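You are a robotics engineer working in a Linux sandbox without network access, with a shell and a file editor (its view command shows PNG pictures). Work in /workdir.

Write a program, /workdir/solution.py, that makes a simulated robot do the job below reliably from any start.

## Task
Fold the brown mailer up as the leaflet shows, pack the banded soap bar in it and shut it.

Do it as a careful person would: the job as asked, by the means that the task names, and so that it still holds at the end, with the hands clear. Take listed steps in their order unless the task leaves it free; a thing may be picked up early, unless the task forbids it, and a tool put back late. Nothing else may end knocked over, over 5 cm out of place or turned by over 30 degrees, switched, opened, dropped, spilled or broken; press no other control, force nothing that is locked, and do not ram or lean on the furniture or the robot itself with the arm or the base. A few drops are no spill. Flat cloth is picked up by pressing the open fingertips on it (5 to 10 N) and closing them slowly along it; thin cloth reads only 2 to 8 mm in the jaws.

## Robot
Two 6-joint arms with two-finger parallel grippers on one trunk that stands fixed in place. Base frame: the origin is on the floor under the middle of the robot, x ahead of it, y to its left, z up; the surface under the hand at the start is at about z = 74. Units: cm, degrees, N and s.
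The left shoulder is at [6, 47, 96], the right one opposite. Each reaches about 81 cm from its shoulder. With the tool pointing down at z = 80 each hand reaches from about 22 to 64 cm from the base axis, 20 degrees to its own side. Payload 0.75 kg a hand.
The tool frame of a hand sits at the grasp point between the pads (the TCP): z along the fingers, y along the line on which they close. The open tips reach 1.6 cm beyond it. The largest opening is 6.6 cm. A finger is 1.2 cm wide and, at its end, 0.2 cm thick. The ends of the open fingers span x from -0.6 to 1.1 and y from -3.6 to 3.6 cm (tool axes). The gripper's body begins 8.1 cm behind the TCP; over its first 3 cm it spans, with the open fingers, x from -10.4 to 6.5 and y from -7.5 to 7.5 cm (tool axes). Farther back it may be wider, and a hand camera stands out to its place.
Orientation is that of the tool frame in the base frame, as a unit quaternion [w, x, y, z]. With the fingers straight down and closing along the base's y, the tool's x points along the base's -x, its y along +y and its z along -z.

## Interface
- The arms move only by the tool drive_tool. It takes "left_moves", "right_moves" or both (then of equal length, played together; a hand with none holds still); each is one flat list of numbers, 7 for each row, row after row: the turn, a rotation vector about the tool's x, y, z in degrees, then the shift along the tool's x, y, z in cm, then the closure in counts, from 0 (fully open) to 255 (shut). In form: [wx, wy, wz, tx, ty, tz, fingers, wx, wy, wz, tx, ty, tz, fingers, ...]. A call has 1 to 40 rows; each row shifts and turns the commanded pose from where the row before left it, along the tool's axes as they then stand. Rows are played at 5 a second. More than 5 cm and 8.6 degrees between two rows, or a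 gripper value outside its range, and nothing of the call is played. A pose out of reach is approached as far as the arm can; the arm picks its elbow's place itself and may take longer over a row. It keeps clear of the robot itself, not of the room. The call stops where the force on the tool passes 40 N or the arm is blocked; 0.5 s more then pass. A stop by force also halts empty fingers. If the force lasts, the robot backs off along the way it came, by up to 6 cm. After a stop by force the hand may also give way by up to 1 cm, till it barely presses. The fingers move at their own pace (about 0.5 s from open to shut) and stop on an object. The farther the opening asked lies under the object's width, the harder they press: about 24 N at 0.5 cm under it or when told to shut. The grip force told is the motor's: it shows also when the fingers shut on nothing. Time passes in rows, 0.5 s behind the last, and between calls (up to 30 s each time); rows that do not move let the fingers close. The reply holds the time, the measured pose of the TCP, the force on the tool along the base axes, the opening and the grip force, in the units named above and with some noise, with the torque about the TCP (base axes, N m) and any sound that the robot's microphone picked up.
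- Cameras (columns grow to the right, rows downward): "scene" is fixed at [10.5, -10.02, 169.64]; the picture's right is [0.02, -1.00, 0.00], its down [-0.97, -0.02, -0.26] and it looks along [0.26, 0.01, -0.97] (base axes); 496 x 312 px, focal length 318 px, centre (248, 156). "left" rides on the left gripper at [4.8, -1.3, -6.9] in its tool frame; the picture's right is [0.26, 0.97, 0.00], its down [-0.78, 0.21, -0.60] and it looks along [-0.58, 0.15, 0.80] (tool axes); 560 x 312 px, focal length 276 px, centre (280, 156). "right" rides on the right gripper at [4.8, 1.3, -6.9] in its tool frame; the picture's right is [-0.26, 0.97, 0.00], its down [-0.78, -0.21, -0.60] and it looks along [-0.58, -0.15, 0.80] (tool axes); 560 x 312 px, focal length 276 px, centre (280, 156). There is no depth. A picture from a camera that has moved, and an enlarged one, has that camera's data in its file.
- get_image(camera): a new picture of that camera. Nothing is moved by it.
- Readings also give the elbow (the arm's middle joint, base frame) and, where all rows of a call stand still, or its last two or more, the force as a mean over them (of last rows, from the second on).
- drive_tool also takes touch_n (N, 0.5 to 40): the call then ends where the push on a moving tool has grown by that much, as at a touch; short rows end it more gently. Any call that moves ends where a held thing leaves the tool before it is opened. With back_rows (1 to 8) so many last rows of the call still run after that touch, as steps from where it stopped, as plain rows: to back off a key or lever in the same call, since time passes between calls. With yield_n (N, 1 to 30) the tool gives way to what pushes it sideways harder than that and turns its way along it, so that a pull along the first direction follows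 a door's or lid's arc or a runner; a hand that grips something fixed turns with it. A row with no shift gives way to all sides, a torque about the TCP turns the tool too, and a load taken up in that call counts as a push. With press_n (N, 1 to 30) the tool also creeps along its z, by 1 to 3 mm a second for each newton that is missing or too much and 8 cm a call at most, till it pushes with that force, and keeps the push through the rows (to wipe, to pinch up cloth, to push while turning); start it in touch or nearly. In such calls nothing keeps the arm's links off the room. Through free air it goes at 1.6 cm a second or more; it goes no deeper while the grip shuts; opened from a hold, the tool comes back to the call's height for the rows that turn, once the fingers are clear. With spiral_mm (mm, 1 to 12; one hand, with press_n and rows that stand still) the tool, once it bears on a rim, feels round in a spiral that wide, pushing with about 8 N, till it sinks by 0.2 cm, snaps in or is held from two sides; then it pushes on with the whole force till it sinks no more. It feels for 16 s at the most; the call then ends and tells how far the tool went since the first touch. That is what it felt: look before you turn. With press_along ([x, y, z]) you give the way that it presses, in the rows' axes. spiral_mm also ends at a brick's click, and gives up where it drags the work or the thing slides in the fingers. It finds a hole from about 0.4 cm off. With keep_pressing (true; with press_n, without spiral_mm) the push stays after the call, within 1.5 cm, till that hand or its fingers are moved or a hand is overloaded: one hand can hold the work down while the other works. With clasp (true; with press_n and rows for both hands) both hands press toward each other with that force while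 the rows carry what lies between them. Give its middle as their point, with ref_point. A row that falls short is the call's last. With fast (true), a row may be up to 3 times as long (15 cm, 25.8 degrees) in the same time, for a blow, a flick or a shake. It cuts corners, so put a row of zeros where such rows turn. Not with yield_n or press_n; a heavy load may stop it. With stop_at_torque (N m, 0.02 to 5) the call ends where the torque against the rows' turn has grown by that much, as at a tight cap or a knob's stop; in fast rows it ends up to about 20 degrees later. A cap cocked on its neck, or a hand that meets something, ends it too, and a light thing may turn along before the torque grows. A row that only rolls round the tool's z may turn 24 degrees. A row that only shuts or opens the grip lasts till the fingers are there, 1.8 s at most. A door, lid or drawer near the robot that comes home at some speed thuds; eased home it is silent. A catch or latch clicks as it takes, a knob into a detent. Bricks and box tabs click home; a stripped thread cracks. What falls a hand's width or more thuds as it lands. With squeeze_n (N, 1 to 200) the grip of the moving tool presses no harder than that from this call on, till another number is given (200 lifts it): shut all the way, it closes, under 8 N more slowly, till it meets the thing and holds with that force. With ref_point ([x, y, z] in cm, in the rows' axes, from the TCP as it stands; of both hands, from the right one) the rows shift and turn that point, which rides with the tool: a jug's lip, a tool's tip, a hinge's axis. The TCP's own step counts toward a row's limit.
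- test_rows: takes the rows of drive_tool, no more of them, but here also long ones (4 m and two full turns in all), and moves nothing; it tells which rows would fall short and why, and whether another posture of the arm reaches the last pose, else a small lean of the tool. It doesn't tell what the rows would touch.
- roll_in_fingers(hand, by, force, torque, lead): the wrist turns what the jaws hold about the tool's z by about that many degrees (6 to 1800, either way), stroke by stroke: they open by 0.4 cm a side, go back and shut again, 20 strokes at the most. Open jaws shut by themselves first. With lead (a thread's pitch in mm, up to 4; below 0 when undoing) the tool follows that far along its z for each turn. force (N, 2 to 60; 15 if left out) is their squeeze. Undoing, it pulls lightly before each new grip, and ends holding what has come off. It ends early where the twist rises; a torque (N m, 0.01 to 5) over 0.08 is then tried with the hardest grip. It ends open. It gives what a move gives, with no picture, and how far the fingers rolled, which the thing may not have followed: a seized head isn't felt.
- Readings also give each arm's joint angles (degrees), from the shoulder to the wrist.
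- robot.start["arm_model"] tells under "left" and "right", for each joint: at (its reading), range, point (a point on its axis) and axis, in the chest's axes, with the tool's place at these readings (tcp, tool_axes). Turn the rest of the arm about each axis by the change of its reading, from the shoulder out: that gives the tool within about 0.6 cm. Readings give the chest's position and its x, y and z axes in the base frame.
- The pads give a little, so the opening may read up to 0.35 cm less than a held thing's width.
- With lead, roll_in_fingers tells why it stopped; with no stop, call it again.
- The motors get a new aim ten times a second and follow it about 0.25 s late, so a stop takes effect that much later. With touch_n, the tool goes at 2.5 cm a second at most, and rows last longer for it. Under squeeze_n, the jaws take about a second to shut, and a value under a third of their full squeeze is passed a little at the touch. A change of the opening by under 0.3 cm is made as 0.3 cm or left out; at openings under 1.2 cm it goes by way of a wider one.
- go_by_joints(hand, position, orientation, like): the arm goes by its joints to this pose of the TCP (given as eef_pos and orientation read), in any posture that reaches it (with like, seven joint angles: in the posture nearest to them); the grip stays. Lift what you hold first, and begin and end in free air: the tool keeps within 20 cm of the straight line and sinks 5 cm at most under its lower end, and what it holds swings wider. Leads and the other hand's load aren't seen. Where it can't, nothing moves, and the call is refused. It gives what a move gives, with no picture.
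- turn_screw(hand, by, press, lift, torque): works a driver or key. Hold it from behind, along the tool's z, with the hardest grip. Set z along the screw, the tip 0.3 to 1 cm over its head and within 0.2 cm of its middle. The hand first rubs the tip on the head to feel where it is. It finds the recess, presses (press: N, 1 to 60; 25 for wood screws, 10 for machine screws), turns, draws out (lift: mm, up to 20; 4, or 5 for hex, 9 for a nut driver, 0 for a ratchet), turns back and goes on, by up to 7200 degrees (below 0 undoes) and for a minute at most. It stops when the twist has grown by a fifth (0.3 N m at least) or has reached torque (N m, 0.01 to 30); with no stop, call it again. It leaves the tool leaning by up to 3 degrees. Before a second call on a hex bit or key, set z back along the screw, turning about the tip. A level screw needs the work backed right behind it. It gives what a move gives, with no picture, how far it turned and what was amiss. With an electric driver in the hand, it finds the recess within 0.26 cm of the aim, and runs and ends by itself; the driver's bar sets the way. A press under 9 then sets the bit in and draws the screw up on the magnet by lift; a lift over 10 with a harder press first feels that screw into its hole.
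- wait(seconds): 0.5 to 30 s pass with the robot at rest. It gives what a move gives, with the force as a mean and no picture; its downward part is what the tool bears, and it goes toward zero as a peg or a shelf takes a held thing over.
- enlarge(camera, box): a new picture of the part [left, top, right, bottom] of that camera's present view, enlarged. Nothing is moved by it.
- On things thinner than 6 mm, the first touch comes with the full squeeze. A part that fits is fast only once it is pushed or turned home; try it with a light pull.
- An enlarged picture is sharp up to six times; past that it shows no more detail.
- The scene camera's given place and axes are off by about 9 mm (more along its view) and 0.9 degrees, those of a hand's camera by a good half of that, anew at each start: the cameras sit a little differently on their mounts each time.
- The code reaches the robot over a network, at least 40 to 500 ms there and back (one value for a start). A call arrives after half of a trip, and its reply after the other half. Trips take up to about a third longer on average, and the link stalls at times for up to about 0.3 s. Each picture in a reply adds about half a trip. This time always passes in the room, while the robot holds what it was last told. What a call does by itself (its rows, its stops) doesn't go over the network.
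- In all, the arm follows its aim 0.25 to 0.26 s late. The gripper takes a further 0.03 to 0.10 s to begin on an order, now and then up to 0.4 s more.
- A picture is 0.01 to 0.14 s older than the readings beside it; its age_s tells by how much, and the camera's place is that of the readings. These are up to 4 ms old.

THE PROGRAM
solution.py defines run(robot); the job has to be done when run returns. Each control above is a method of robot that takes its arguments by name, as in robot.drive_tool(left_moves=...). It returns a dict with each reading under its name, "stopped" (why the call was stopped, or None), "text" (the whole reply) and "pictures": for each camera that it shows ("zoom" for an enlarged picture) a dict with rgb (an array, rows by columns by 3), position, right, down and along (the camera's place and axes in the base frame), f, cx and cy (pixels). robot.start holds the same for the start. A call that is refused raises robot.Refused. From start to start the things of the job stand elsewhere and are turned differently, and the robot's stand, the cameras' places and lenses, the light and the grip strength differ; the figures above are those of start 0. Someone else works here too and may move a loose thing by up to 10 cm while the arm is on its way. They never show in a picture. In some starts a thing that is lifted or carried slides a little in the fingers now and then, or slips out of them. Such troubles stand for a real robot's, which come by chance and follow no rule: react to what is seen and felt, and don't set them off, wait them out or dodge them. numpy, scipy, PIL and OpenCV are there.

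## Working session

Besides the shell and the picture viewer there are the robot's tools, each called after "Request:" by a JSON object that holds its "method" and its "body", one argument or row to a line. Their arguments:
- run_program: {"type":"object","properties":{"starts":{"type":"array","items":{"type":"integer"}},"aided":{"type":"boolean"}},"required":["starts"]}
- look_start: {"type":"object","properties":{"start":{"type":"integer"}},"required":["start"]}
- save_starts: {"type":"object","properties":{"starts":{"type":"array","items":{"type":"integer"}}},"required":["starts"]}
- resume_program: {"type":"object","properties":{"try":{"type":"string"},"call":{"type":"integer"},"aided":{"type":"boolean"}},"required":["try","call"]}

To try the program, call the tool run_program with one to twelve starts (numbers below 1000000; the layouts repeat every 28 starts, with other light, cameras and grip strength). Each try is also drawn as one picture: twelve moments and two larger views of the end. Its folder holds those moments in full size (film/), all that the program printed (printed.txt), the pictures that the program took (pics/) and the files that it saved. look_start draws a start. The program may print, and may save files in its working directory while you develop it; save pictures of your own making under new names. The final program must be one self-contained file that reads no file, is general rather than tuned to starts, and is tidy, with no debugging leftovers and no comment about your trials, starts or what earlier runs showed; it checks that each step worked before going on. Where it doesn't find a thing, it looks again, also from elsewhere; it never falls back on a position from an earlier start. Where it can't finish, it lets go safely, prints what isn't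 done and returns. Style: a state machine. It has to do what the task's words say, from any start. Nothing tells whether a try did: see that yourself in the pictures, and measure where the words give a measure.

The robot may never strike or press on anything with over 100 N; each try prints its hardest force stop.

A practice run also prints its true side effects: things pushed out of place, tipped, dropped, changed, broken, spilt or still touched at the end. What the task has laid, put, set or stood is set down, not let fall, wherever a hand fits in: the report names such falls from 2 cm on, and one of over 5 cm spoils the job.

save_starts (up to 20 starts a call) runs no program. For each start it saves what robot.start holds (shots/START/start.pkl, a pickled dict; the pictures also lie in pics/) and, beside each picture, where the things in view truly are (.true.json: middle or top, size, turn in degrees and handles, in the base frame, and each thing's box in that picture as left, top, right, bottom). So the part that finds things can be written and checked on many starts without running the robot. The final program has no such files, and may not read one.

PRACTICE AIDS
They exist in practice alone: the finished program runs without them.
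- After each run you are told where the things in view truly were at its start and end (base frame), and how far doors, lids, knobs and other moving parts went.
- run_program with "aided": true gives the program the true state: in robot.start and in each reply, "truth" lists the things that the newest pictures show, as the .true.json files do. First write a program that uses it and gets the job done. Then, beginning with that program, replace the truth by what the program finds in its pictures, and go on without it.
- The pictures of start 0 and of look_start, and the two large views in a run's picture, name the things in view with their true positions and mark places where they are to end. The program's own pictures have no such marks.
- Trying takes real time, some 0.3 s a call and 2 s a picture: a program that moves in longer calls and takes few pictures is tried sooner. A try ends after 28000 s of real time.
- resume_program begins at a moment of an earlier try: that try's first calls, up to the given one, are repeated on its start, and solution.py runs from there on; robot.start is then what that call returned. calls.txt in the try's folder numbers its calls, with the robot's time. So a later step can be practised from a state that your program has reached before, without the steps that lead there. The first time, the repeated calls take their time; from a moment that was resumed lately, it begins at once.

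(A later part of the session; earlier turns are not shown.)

View /workdir/runs/119_start27/film.png

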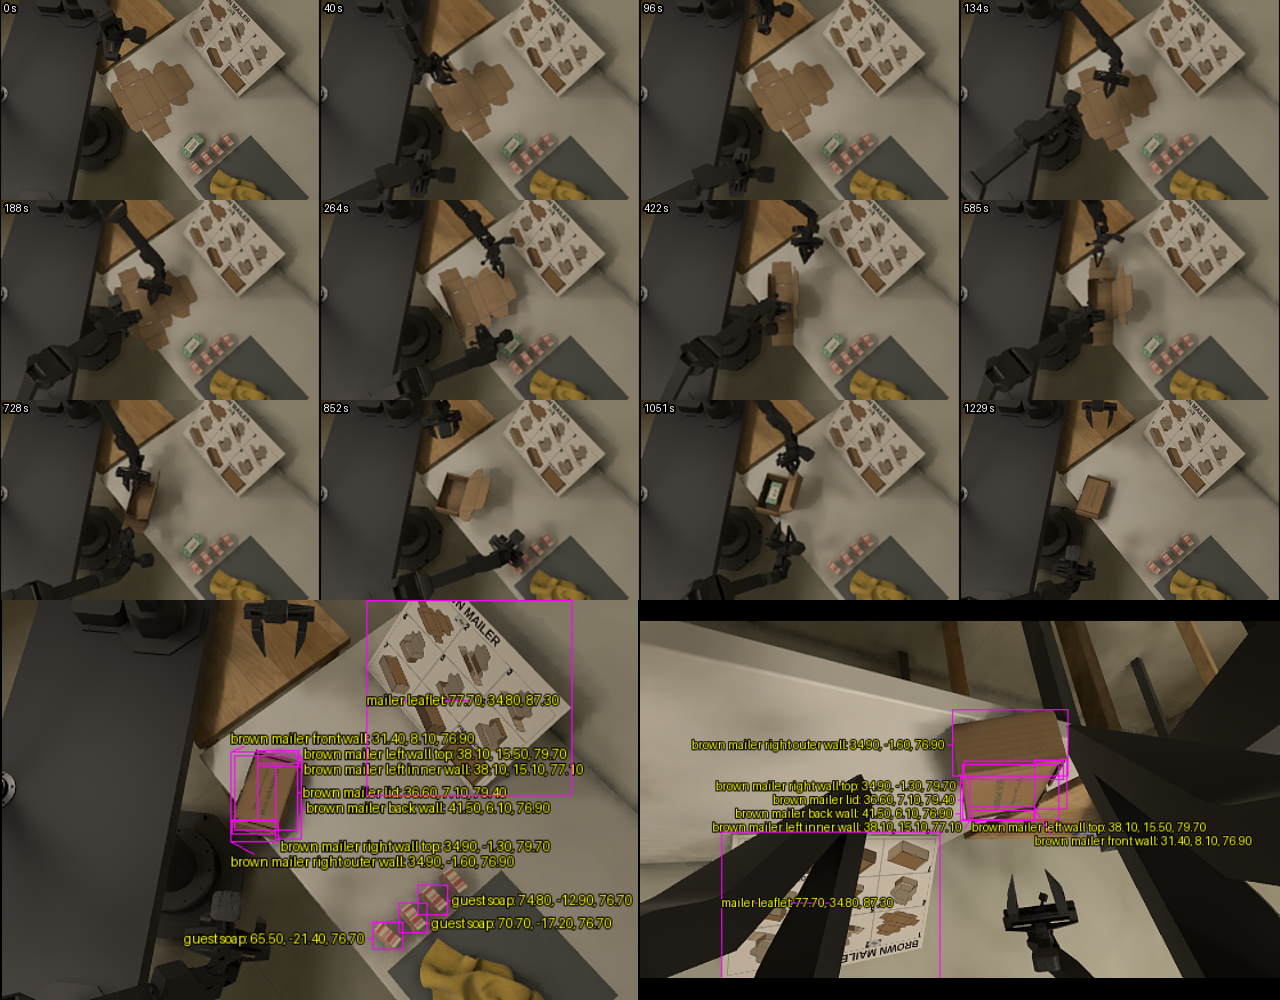

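```bash
cd /workdir && sed -n 1,418p dev/core.py
```

```text
import re
from collections import Counter, namedtuple
from contextlib import suppress

import cv2
import numpy as np
from scipy import ndimage
from scipy.optimize import least_squares
from scipy.spatial.transform import Rotation

HANDS = ("left", "right")
SIDE = {"left": 1, "right": -1}
TABLE = 74.0
UP = np.array([0.0, 0.0, 1.0])


class Trouble(Exception):
    """A step did not come out as it should; it may be tried again."""


class Lost(Exception):
    """The job cannot go on."""


# ---------------------------------------------------------------- geometry

def vec(*values):
    return np.array(values, float)


def unit(v):
    v = np.asarray(v, float)
    return v / np.linalg.norm(v)


def cross(a, b):
    return a[..., [1, 2, 0]] * b[..., [2, 0, 1]] - a[..., [2, 0, 1]] * b[..., [1, 2, 0]]


def turn(rotvec):
    """Rotation matrix of a rotation vector given in degrees."""
    x, y, z = rotvec
    size = (x * x + y * y + z * z) ** 0.5
    if size < 1e-9:
        return np.eye(3)
    k = np.array([[0, -z, y], [z, 0, -x], [-y, x, 0]]) / size
    angle = np.radians(size)
    return np.eye(3) + np.sin(angle) * k + (1 - np.cos(angle)) * (k @ k)


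def rotvec(R):
    """Rotation vector, in degrees, of a rotation matrix."""
    v = vec(R[2, 1] - R[1, 2], R[0, 2] - R[2, 0], R[1, 0] - R[0, 1]) / 2
    sine, cosine = np.sqrt(v @ v), (R[0, 0] + R[1, 1] + R[2, 2] - 1) / 2
    if cosine < -0.9:
        return np.degrees(Rotation.from_matrix(R).as_rotvec())
    return np.degrees(v * (np.arctan2(sine, cosine) / sine if sine > 1e-9 else 1.0))


def rx(a):
    return turn((a, 0, 0))


def ry(a):
    return turn((0, a, 0))


def rz(a):
    return turn((0, 0, a))


def sin(a):
    return np.sin(np.radians(a))


def cos(a):
    return np.cos(np.radians(a))


def wrap(a):
    return (a + 180.0) % 360.0 - 180.0


def tool_axes(z, x):
    """Tool frame with the fingers along z and its x axis as near to x as can be."""
    z = unit(z)
    x = np.asarray(x, float)
    x = unit(x - z * (x @ z))
    return np.column_stack([x, cross(z, x), z])


def lean(forward, sideways):
    """Direction of fingers that point down, tipped this far ahead and to the left (degrees)."""
    size = np.hypot(forward, sideways)
    return vec(forward * sin(size) / max(size, 1e-9), sideways * sin(size) / max(size, 1e-9), -cos(size))


def slanted(name, tilt, bearing, roll):
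    """Axes of a hand whose fingers lean by `tilt` ahead (bearing 0) or toward the other hand's side (90)."""
    s = SIDE[name]
    return tool_axes(lean(tilt * cos(bearing), -s * tilt * sin(bearing)), (-1, 0, 0)) @ rz(s * roll)


DOWN = tool_axes((0, 0, -1), (-1, 0, 0))


# ---------------------------------------------------------------- arms

JOINTS = [0, 1, 3, 4, 5, 6]
FRICTION = vec(0.15, 0.75, 0.25, 0.15, 0.25, 0.15)       # lag of each joint, degrees
STIFFNESS = vec(43, 265, 227, 10.4, 37, 10.4) * 1.5      # N m / rad
FULL_GAP = 6.6
OPEN, SHUT = 0, 255
TIP = vec(0.45, 0.0, 1.6)                                # end of the shut fingers, tool axes


def finger_tip(finger, gap=FULL_GAP):
    """End of the pad of the finger on the tool's +y (1) or -y (-1) side."""
    return TIP + vec(0, finger * gap / 2, 0)


def closure(gap):
    return float(np.clip(SHUT * (1 - gap / FULL_GAP), OPEN, SHUT))


class Aim:
    """Where the tool point `at` is to be, the tool's axes, the closure, and the push there (N)."""

    def __init__(self, point, R, grip=None, at=TIP, push=(0, 0, 0)):
        self.point, self.R, self.grip = np.array(point, float), R, grip
        self.at, self.push = np.array(at, float), np.array(push, float)

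    @property
    def tcp(self):
        return self.point - self.R @ self.at

    def but(self, shift=(0, 0, 0), **changes):
        fields = dict(point=self.point + shift, R=self.R, grip=self.grip, at=self.at, push=self.push)
        return Aim(**{**fields, **changes})


class Arm:
    """One arm: its kinematics, its calibration, and what it was last told."""

    def __init__(self, name, start):
        model = start["arm_model"][name]
        chest = vec(*start["chest position"])
        self.name = name
        self.zero = vec(*model["at"])[JOINTS]
        self.limits = np.array(model["range"], float)[JOINTS]
        self.axes = np.array([unit(model["axis"][j]) for j in JOINTS])
        self.points = np.array(model["point"], float)[JOINTS] + chest
        self.home = (vec(*model["tcp"]) + chest, Rotation.from_matrix(np.array(model["tool_axes"]).T).as_matrix())
        self.offsets, self.shift = np.zeros(6), np.zeros(3)     # true angles and base against the readings
        self.stretch = 58.3                                      # how far the wrist may go from the shoulder
        self.bias, self.friction = np.zeros(6), FRICTION.copy()  # what a command has to lead by
        self.read(start)
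        self.command = self.chain(self.q)[:2]
        self.aim = Aim(*self.pose(), OPEN, at=(0, 0, 0))
        self.goal = self.q.copy()

    def read(self, reply):
        w, x, y, z = reply[self.name + "_orientation"]
        angles = vec(*reply[self.name + "_joint angles"])[JOINTS]
        self.q = self.solve(vec(*reply[self.name + "_eef_pos"]), Rotation.from_quat([x, y, z, w]).as_matrix(), angles)
        self.gap = reply[self.name + "_finger_gap"]
        self.force = vec(*reply[self.name + "_ft_force"])  #DEV

    def correct(self, offsets, shift):
        self.offsets, self.shift = offsets, shift
        self.rest()

    def rest(self):
        """Take the place where the hand is for its aim."""
        self.goal, self.aim = self.q.copy(), Aim(*self.pose(), self.aim.grip, at=(0, 0, 0))

    def chain(self, q):
        R, t = np.eye(3), np.zeros(3)
        axes, points = np.empty((6, 3)), np.empty((6, 3))
        for j in range(6):
            axes[j], points[j] = R @ self.axes[j], R @ self.points[j] + t
            R = R @ turn(self.axes[j] * (q[j] - self.zero[j]))
            t = points[j] - R @ self.points[j]
        return R @ self.home[0] + t, R @ self.home[1], axes, points

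    def solve(self, p, R, q):
        q = np.array(q, float)
        for _ in range(30):
            p1, R1, axes, points = self.chain(q)
            error = np.concatenate([p - p1, 20 * np.radians(rotvec(R @ R1.T))])
            if error @ error < 1e-5:
                break
            J = np.vstack([cross(axes, p1 - points).T, 20 * axes.T])
            step = np.linalg.solve(J.T @ J + 0.01 * np.eye(6), J.T @ error)
            q += np.degrees(step * min(1.0, 0.4 / max(np.abs(step).max(), 1e-9)))
        return q

    def pose(self, q=None):
        """True pose of the TCP at these joint readings."""
        p, R = self.chain((self.q if q is None else q) + self.offsets)[:2]
        return p + self.shift, R

    def where(self, at=None):
        p, R = self.pose()
        return p + R @ (self.aim.at if at is None else at)

    def miss(self):
        """From the aim to where its tool point truly is."""
        return self.where() - self.aim.point

    def posture(self, p, R):
        """Rough joint angles for a pose: elbow up, wrist bent downward."""
        wrist = p - 20 * R[:, 2] - self.points[1]
        reach = np.linalg.norm(wrist)
        half = np.degrees(np.arccos(min(reach / 60.6, 1.0)))
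        rise = np.degrees(np.arcsin(wrist[2] / reach))
        q = vec(np.degrees(np.arctan2(wrist[1], wrist[0])) * self.axes[0, 2], 78.7 - rise - half, 2 * half + 11.3, 0, 0, 0)
        axes = self.chain(q)[2]
        forearm = unit(axes[3] * np.sign(axes[3] @ wrist))
        under = cross(axes[4], forearm)
        q[3] = np.degrees(np.arctan2(R[:, 2] @ cross(axes[3], under), R[:, 2] @ under))
        q[4] = np.degrees(np.arccos(np.clip(R[:, 2] @ forearm, -1, 1)))
        _, bent, axes, _ = self.chain(q)
        q[5] = rotvec(R @ bent.T) @ axes[5]
        return q

    def leaned(self, point, R, at=TIP):
        """Tool axes tipped just enough for a far point to be reached, rather in the plane of the pads than across it."""
        lever = -20 * UP - at
        for _ in range(12):
            wrist = point + R @ lever - self.shift - self.points[1]
            reach = np.linalg.norm(wrist)
            excess = reach - min(self.stretch, 60.6 * cos(12 - np.degrees(np.arcsin(wrist[2] / reach))) if wrist[2] < 0 else np.inf)
            if excess < 0.02:
                break
            slope = np.radians(cross(lever, wrist @ R / reach))
            way = slope * (0.15, 1, 0)
            R = R @ turn(-way * min(excess / (way @ slope), 4 / np.linalg.norm(way)))
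        return R

    def readings_for(self, aim, near=None):
        """Joint readings that bring the hand to an aim."""
        R = self.leaned(aim.point, aim.R, aim.at)
        p = aim.point - R @ aim.at
        seed = self.posture(p - self.shift, R) if near is None else near + self.offsets
        q = self.solve(p - self.shift, R, seed) - self.offsets
        beyond = (q < self.limits[:, 0] + 2) | (q > self.limits[:, 1] - 2)
        if beyond.any() or np.linalg.norm(self.pose(q)[0] - p) > 0.1:
            raise Trouble(f"the {self.name} hand does not reach {np.round(p, 1)}")
        return q

    def reaches(self, aim):
        """Whether the hand gets there as it is told."""
        try:
            return np.allclose(self.pose(self.readings_for(aim))[1], aim.R, atol=0.01)
        except Trouble:
            return False

    def give(self, q, at, push):
        """How far the joints yield to their own weight and to a push at a tool point (degrees)."""
        p, R, axes, points = self.chain(q)
        levers = cross(axes, p + R @ at - points) / 100
        sag = cross(axes, p - 10 * R[:, 2] - points)[:, 2] * vec(0, 0.017, 0.02, 0.04, 0.05, 0)
        return np.degrees(levers @ push / STIFFNESS) + sag


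class Hands:
    """Both arms, driven along true poses with their friction and sag made up for."""

    def __init__(self, robot):
        self.robot = robot
        self.arms = {name: Arm(name, robot.start) for name in HANDS}
        for arm in self.arms.values():
            arm.bias = -arm.give(arm.q, TIP, np.zeros(3))
        self.clicks = 0

    def __getitem__(self, name):
        return self.arms[name]

    def take(self, reply):
        self.reply = reply
        self.clicks += "click" in reply.get("heard", "")
        for arm in self.arms.values():
            arm.read(reply)

    def _trace(self, ways, step):
        """Joint readings, tool point, push and closure for every row of the ways."""
        rows = {name: [] for name in ways}
        last = {name: self[name].aim for name in ways}
        q = {name: self[name].goal for name in ways}
        for i in range(max(len(way) for way in ways.values())):
            legs, count = {}, 1
            for name, way in ways.items():
                a, b = last[name], way[min(i, len(way) - 1)]
                b = b.but(grip=a.grip) if b.grip is None else b
                begin, swing = a.tcp + a.R @ b.at, rotvec(a.R.T @ b.R)
                legs[name], last[name] = (a, b, begin, swing), b
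                count = max(count, np.linalg.norm(b.point - begin) / step, np.linalg.norm(swing) / min(6.5, 6 * step),
                            np.linalg.norm(b.push - a.push) / 8)
            count = int(np.ceil(count - 1e-6))
            for name, (a, b, begin, swing) in legs.items():
                for f in np.arange(1, count + 1) / count:
                    q[name] = self[name].readings_for(b.but(point=begin + (b.point - begin) * f, R=a.R @ turn(swing * f)), q[name])
                    rows[name].append((q[name], b.at, a.push + (b.push - a.push) * f, a.grip + (b.grip - a.grip) * f))
        return rows, last

    def _shorten(self, commands):
        """The same commands with rows put in wherever one would step too far."""
        short = {name: [] for name in commands}
        last = {name: self[name].command for name in commands}
        for row in zip(*commands.values()):
            steps = {name: (p - last[name][0], rotvec(last[name][1].T @ R), grip) for name, (p, R, grip) in zip(commands, row)}
            count = int(max(max(np.linalg.norm(shift) / 4.8, np.linalg.norm(swing) / 8.4) for shift, swing, _ in steps.values())) + 1
            for name, (shift, swing, grip) in steps.items():
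                p, R = last[name]
                short[name] += [(p + shift * f, R @ turn(swing * f), grip) for f in np.arange(1, count + 1) / count]
                last[name] = short[name][-1][:2]
        return short

    def _play(self, commands, **options):
        """Send commanded poses (p, R, closure), as many for each hand, as rows."""
        commands = self._shorten(commands)
        first, count = 0, len(next(iter(commands.values())))
        while first < count:
            moves, end = {}, min(first + 40, count)
            for name, poses in commands.items():
                (p0, R0), flat = self[name].command, []
                for p, R, grip in poses[first:end]:
                    flat += [*rotvec(R0.T @ R), *(R0.T @ (p - p0)), grip]
                    p0, R0 = p, R
                moves[name + "_moves"] = [float(v) for v in flat]
            self.take(self.robot.drive_tool(**moves, **options))
            stop = self.reply["stopped"] or ""
            row = re.search(r"row (\d+).*held thing left", stop)     # card that gives way between the fingers stops a call too
            first = min(first + max(int(row[1]), 1), end) if row else end
            for name, poses in commands.items():
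                self[name].command = poses[first - 1][:2]
            if stop and not (row and self.agree()):
                for arm in self.arms.values():
                    arm.command = arm.chain(arm.q)[:2]
                raise Trouble(stop)
            if "out of reach" in self.reply["text"]:
                raise Trouble("a pose was out of reach")

    def agree(self):
        """Make the robot's commanded poses the ones kept here (a stop resets those of both hands); tells whether it could."""
        try:
            for name in HANDS:
                p, R = self[name].command
                x, y, z, w = map(float, Rotation.from_matrix(R).as_quat())
                self.take(self.robot.go_by_joints(hand=name, position=[float(v) for v in p], orientation=[w, x, y, z]))
        except self.robot.Refused:
            return False
        return True

    def slacken(self):
        """Stop pushing, and take the places where the hands are for their aims."""
        for arm in self.arms.values():
            arm.rest()
        self.move({name: self[name].aim for name in HANDS}, free=False)

    def _follow(self, rows, last, free, dwell, **options):
        commands, slip = {}, {}
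        for name, trace in rows.items():
            arm, poses = self[name], []
            before, slip[name] = arm.q if free else arm.goal, np.zeros(6)
            for q, at, push, grip in trace:
                slip[name] = np.clip(slip[name] + (q - before) / 0.05, -1, 1)
                rest, before = q + arm.bias + arm.give(q, at, push), q
                poses.append((*arm.chain(rest + arm.friction * slip[name])[:2], grip))
            commands[name] = poses + poses[-1:] * dwell + [(*arm.chain(rest)[:2], grip)]
        self._play(commands, **options)
        for name, trace in rows.items():
            arm = self[name]
            arm.aim, arm.goal = last[name], trace[-1][0]
            if free:
                short = np.clip(arm.goal - arm.q, -1.0, 1.0)
                arm.bias += 0.35 * short
                arm.friction = np.clip(arm.friction + 0.15 * short * slip[name], 0.3 * FRICTION, 2.5 * FRICTION)

    def move(self, ways, step=2.5, free=True, dwell=1, **options):
        """Move each named hand straight through its aims, `step` cm a row. In free air the miss is learnt."""
        ways = {name: [way] if isinstance(way, Aim) else list(way) for name, way in ways.items()}
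        self._follow(*self._trace(ways, step), free, dwell, **options)

    def travel(self, ways):
        """Swing each named hand through its aims by the joints."""
        ways = {name: [way] if isinstance(way, Aim) else list(way) for name, way in ways.items()}
        rows, last = {name: [] for name in ways}, {name: self[name].aim for name in ways}
        q = {name: self[name].goal for name in ways}
        for i in range(max(len(way) for way in ways.values())):
            legs, count = {}, 1
            for name, way in ways.items():
                arm, a, b = self[name], last[name], way[min(i, len(way) - 1)]
                last[name] = b = b.but(grip=a.grip) if b.grip is None else b
                legs[name] = (q[name], arm.readings_for(b), a.grip, b)
                q[name] = legs[name][1]
                poses = [arm.chain(v)[:2] for v in np.linspace(*legs[name][:2], 9)]
                for (p0, R0), (p1, R1) in zip(poses, poses[1:]):
                    count = max(count, 8 * np.linalg.norm(p1 - p0) / 3.0, 8 * np.linalg.norm(rotvec(R0.T @ R1)) / 6.5)
            count = int(np.ceil(count))
            for name, (begin, end, grip, b) in legs.items():
                rows[name] += [(begin + (end - begin) * f, b.at, np.zeros(3), grip + (b.grip - grip) * f)
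                               for f in np.arange(1, count + 1) / count]
        self._follow(rows, last, True, 1)

    def settle(self, *names):
        """Bring hands that stand in free air onto their aims. Nothing is learnt from a hand that something holds up."""
        biases = {name: self[name].bias.copy() for name in names}
        for count in range(6):
            off = [name for name in names if 0.12 < np.linalg.norm(self[name].miss()) < (np.inf if count < 3 else 0.5)]
            if not off:
                break
            self.move({name: self[name].aim for name in off})
        for name in names:
            if np.linalg.norm(self[name].miss()) > 0.5:
                print("held up", name, self[name].miss(), self.reply["clock"])  #DEV
                self[name].bias = biases[name]
```

```bash
cd /workdir && grep -n -A32 "pack the soap" runs/119_start27/out.txt | cut -c1-220 | head -60; cat dev/dbg.py
```

```text
53:== 12 pack the soap bar 
54-   soap Soap(centre=array([ 64.71, -11.8 ,  74.  ]), yaw=52.67741924432454, size=array([10.5,  5.1,  3. ]), miss=0.12792345999978882) (array([  64.2 ,  -12.04, -128.26]), 75.5, 0)
55-   gap 5.04
56:TROUBLE pack the soap bar the right hand does not reach [ 38.6 -11.5  78.2]
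57-  .37 trouble  | [ 0.   0.1 -0.2]  front=89 Rw=-10 tuck=-8
58-[38] look 876s [36.1  8.5 -9. ] fit 0.85 back=89 front=89 lid=-44 | off [-0.  -0.   0.3]  Rw+10
59:== 12 pack the soap bar (try 1)
60-   soap Soap(centre=array([ 64.74, -12.14,  74.  ]), yaw=51.392097959831915, size=array([10.5,  5.1,  3. ]), miss=0.07014032934834011) (array([  64.4 ,  -12.34, -128.26]), 75.5, 0)
61-   gap 5.06
62-   gap 5.04
63-   confirm [ 0.01 -0.    0.02] 0.86
64-   gap 5.04
65-   gap 5.02
66-  .39 down r miss [ 0.1 -0.   0.2] F [3 6 1] gap 5.04 | [-0.1  0.  -0.3]  back=89 front=89 lid=-42
67-[40] look 923s [35.8  8.5 -9.6] fit 0.84 back=89 front=89 lid=-43 | off [ 0.  -0.1  0.7]  tuck+8 Rw+10
68-== 13 fold the tuck flap 
69-   confirm [-0.06  0.09 -0.02] 0.75
70-  .41 twisted l miss [0.1 0.1 0.4] F [ 1  1 -2] gap 0.19 | [ 0.3 -0.  -0.7]  back=90 lid=-42 tuck=116
71-[42] look 981s [ 36.1   8.5 -10.3] fit 0.91 back=89 front=89 lid=-41 tuck=65 | off [ 0.  -0.  -0.1]  Rw+7
72-== 14 turn the wings in 
73-   confirm [-0.06 -0.03  0.08] 0.91
74-  .43 twisted l miss [0.2 0.1 0.1] F [-2  3  0] gap 0.18 | [0.1 0.  0.1]  back=90 Lw=100 lid=-42 tuck=64
75-  .44 twisted r miss [ 0.  -0.   0.2] F [ -6 -13  -2] gap 0.19 | [0.1 0.  0.1]  back=90 Lw=55 lid=-42 Rw=94 tuck=64
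76-[45] look 1037s [ 36.2   8.5 -10.2] fit 0.94 back=89 front=89 Lw=57 lid=-41 Rw=52 tuck=65 | off [0.  0.  0.1]  
77-== 15 fold the right wing 
78-   confirm [-0.06  0.03  0.08] 0.91
79-  .46 crimped r miss [-0.1 -0.1 -0.2] F [-1 -2  1] gap 1.12 | [ 0.3  0.4 -0.1]  back=90 Lw=58 lid=-42 Rw=162 tuck=64
80-[47] look 1077s [36.4  8.8 -9.9] fit 0.96 back=89 front=89 Lw=58 lid=-41 Rw=95 tuck=65 | off [0.  0.  0.4]  
81-== 16 fold the left wing 
82-   confirm [-0.08 -0.01  0.09] 0.95
83-  .48 crimped l miss [-0.   0.4 -0.3] F [-11   4   1] gap 1.1 | [ 0.7 -0.1 -1.4] TILT 1 back=90 Lw=164 lid=-42 Rw=93 tuck=64
84-[49] look 1121s [ 37.1   8.8 -11.8] fit 0.95 back=89 front=89 Lw=96 lid=-40 Rw=93 tuck=65 | off [ 0.1 -0.   0.4]  
85-== 17 bring the lid forward 
86-   confirm [-0.09  0.01  0.2 ] 0.91
87-  .50 lowered r miss [ 0.4 -0.1  0.1] F [3 0 0] gap 0.0 l miss [-0.1  0.4 -0.3] F [ 2 -1 10] gap 5.17 | [-0.1 -0.2 -0.4]  back=91 Lw=94 lid=54 Rw=91 tuck=64
88-[51] look 1166s [ 36.9   8.1 -11.3] fit 0.83 back=89 front=89 Lw=104 lid=24 Rw=90 tuck=64 | off [-0.  -0.   0.9]  Lw+10
89-== 18 shut the lid 
90-   confirm [-0.01  0.06 -0.05] 0.79
91-  .52 bear r miss [-0.4  0.3  0. ] F [ 0 -3 -2] gap 4.93 l miss [-0.2  0.4 -0.4] F [ 3 -1 10] gap 5.15 | [ 0.  -0.2  0.1]  back=91 front=90 Lw=94 lid=44 Rw=91 tuck=67

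# ---------------------------------------------------------------- development aids
import pickle, time, base64, zlib, traceback
from PIL import Image
import copyreg; copyreg.pickle(Top,lambda t:(tuple,(tuple(t),)))
np.set_printoptions(precision=2,suppress=True,linewidth=200,legacy='1.25')
NAMES={'front wall':'front','back wall':'back','lid':'lid','tuck flap':'tuck'}
for _s in HANDS: NAMES.update({f'{_s} outer wall':f'{_s} outer',f'{_s} wall top':f'{_s} top',f'{_s} inner wall':f'{_s} inner',f'{_s} lid wing':f'{_s} wing',f'{_s} front ear':f'{_s} front ear',f'{_s} back ear':f'{_s} back ear'})
def short(k): return k if ' ' not in k else k[0].upper()+''.join(w[0] for w in k.split()[1:])
OUT=open('out.txt','w')
_take0=Hands.take
def _take(h,reply):
    _take0(h,reply); x={k:v for k,v in reply.items() if (not k.startswith(('left','right','chest','text','truth','pictures','clock','stops so')) and v) or 'reach' in k}
    if x: print('   !!',reply['clock'],str(x)[:230],file=OUT,flush=True)
Hands.take=_take
def fl(f):
    lock={s:abs(f.get(f'{s} outer',90)-90)<3 and 76<f.get(f'{s} top',81)<90 and abs(f.get(f'{s} inner',99)-97)<8 for s in HANDS}
    return ' '.join(f'{short(k)}={v:.0f}' for k,v in sorted(f.items()) if abs(v)>2.5 and not(k.split()[0] in HANDS and 'wing' not in k and lock[k.split()[0]] and f.get(k.split()[0]+' top',0)>70))
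_init=View.__init__
def _keep(v,*a): _init(v,*a); v.raw=a
View.__init__=_keep
class Spy:
    def __init__(s,robot): s.r=robot; s.start=robot.start; s.Refused=robot.Refused; s.truth=[]
    def __getattr__(s,k):
        def call(**a):
            r=getattr(s.r,k)(**a); s.truth+=r.get('truth',[]); return r
        return call
class Dev(Job):
    """the job with the truth logged beside it"""
    def __init__(s,robot,state=None):
        robot=Spy(robot); s.n=0; s.things={}; s.frame0=None
        if state:
            s.robot=robot; d=pickle.loads(zlib.decompress(base64.b64decode(state)))
            s.hands=Hands.__new__(Hands); s.hands.robot=robot; s.hands.arms={}; s.hands.clicks=0
            for h,v in d['arms'].items():
                a=Arm.__new__(Arm); a.__dict__.update(v); a.aim=Aim(**v['aim']); s.hands.arms[h]=a
            s.box=Mailer(0,0,0); s.box.__dict__.update(d['box']); s.__dict__.update(d['job']); s.views=[]
            e=s.eyes=Eyes.__new__(Eyes); e.__dict__.update(d['eyes'][0]); e.top=Top(*e.top); e.robot=robot; e.hands=s.hands; e.scene=View.__new__(View); e.scene.__dict__.update(d['eyes'][1]); e.scene.card=np.zeros((312,496))
            return
        Job.__init__(s,robot); robot.truth+=robot.start.get('truth',[])
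    def say(s,*a): print(*a,file=OUT,flush=True)
    def save(s,tag):
        arms={h:{**a.__dict__,'aim':{k:getattr(a.aim,k) for k in('point','R','grip','at','push')}} for h,a in s.hands.arms.items()}
        job={k:v for k,v in s.__dict__.items() if k not in('robot','hands','box','eyes','views')}
        eyes=({k:v for k,v in s.eyes.__dict__.items() if k not in('robot','hands','scene')},{k:getattr(s.eyes.scene,k) for k in('pose','f','middle')})
        s.hands.take(s.robot.wait(seconds=0.5))
        if s.box: open(f'state_{tag}.txt','w').write(f"{s.hands.reply['clock']} "+base64.b64encode(zlib.compress(pickle.dumps(dict(eyes=eyes,arms=arms,box=s.box.__dict__,job=job)))).decode())
    def mine(s,xy,yaw):
        true,est=s.frame0; d=est[2]-true[2]; return vec(*(est[:2]+rz(d)[:2,:2]@(vec(*xy[:2])-true[:2])),yaw+d)
    def fresh(s,last=48):
        T={t['name']:t for t in s.robot.truth[-last:]}; s.things.update({t['name']:t for t in s.robot.truth}); s.robot.truth=[]
        folds={NAMES[k[13:]]:t['now'] for k,t in T.items() if k[13:] in NAMES}; m=T.get('brown mailer'); pl=None
        if m and s.frame0: pl=s.mine(m['centre'],m['yaw']+90); pl[2]=(pl[2]+90)%180-90
        return pl,folds,m and m['tilt']
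    def anchor(s):
        s.fresh(); t=s.things.get('brown mailer')
        if t: true=vec(*t['centre'][:2],(t['yaw']+180)%180-90); s.frame0=(true,s.box.place); s.say('   frame off',s.box.place-true)
    def soap(s):
        s.fresh(); t=s.things.get('banded soap bar')
        return t and s.frame0 and (s.mine(t['centre'],t['yaw']),t['centre'][2],t['tilt'])
    def seen(s,box,fit,parts):
        s.n+=1; pl,folds,tilt=s.fresh()
        pickle.dump(dict(views=[v.raw for v in s.views],expected=(s.box.place,dict(s.box.folds)),parts=parts,seen=(box.place,box.folds),true=(pl,folds)),open(f'look_{s.n:03d}.pkl','wb'))
        err={k:v-folds[k] for k,v in box.folds.items() if k in folds and abs(v-folds[k])>5}
        s.say(f'[{s.n}] look {s.hands.reply["clock"]:.0f}s',box.place.round(1),f'fit {fit:.2f}',fl(box.folds),'| off',None if pl is None else (box.place-pl).round(1),f'TILT {tilt}' if tilt else '',' '.join(f'{short(k)}{v:+.0f}' for k,v in err.items()))
    def note(s,tag,*names,force=False):
        if not s.box: return
        txt=' '.join(f'{n[0]} miss {s.hands[n].miss().round(1)} F {np.round(s.hands[n].force).astype(int)} gap {s.hands[n].gap}'+(f' q {s.hands[n].q.round().astype(int)} dq {(s.hands[n].q-s.hands[n].goal).round(1)}' if np.linalg.norm(s.hands[n].miss())>0.9 and tag!='pried' else '') for n in names)
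        if QUIET and not force: return s.say('  .',tag,txt)
        s.n+=1; v=s.eyes.scene_view(s.box.point(3,0,4),15); Image.fromarray(v.raw[0]['rgb']).save(f'v_{s.n:03d}_{tag}.png'); pl,folds,tilt=s.fresh(16)
        for cam in CAMS: Image.fromarray(s.robot.get_image(camera=cam)['pictures'][cam]['rgb']).save(f'v_{s.n:03d}_{cam}.png'); folds={**s.fresh(16)[1],**folds}
        s.say(f'  .{s.n}',tag,txt,'|',None if pl is None else (pl-s.box.place).round(1),f'TILT {tilt}' if tilt else '',fl(folds))
    def begin(s,task,tries):
        index=list(STATES).index(task)
        if s.box and not s.resumed: s.save(f'{index}'+' abcdefgh'[tries].strip())
        s.resumed=False; s.say('==',index,task,f'(try {tries})' if tries else '')
def run(robot):
    global TRIES
    index,blob=STATE[min(STATE,key=lambda t:abs(t-robot.start['clock']))] if STATE else (FIRST,None)
    job,last,TRIES=Dev(robot,blob),LAST if LAST>=0 else index-LAST-1,MAXTRIES
    agenda=list(STATES)[index:last+1]; job.resumed=bool(STATE)
    if STATE and index in(12,): job.look('lid')
    try:
        work_through(job,agenda)
        if not agenda: job.save(f'{last+1}')
    except (Lost,Trouble,robot.Refused) as trouble:
        job.say('END',repr(trouble),traceback.format_exc()[-600:])
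    job.say('RESULT',list(STATES).index(agenda[0]) if agenda else last+1,f'{job.hands.reply["clock"]:.0f}s')
```

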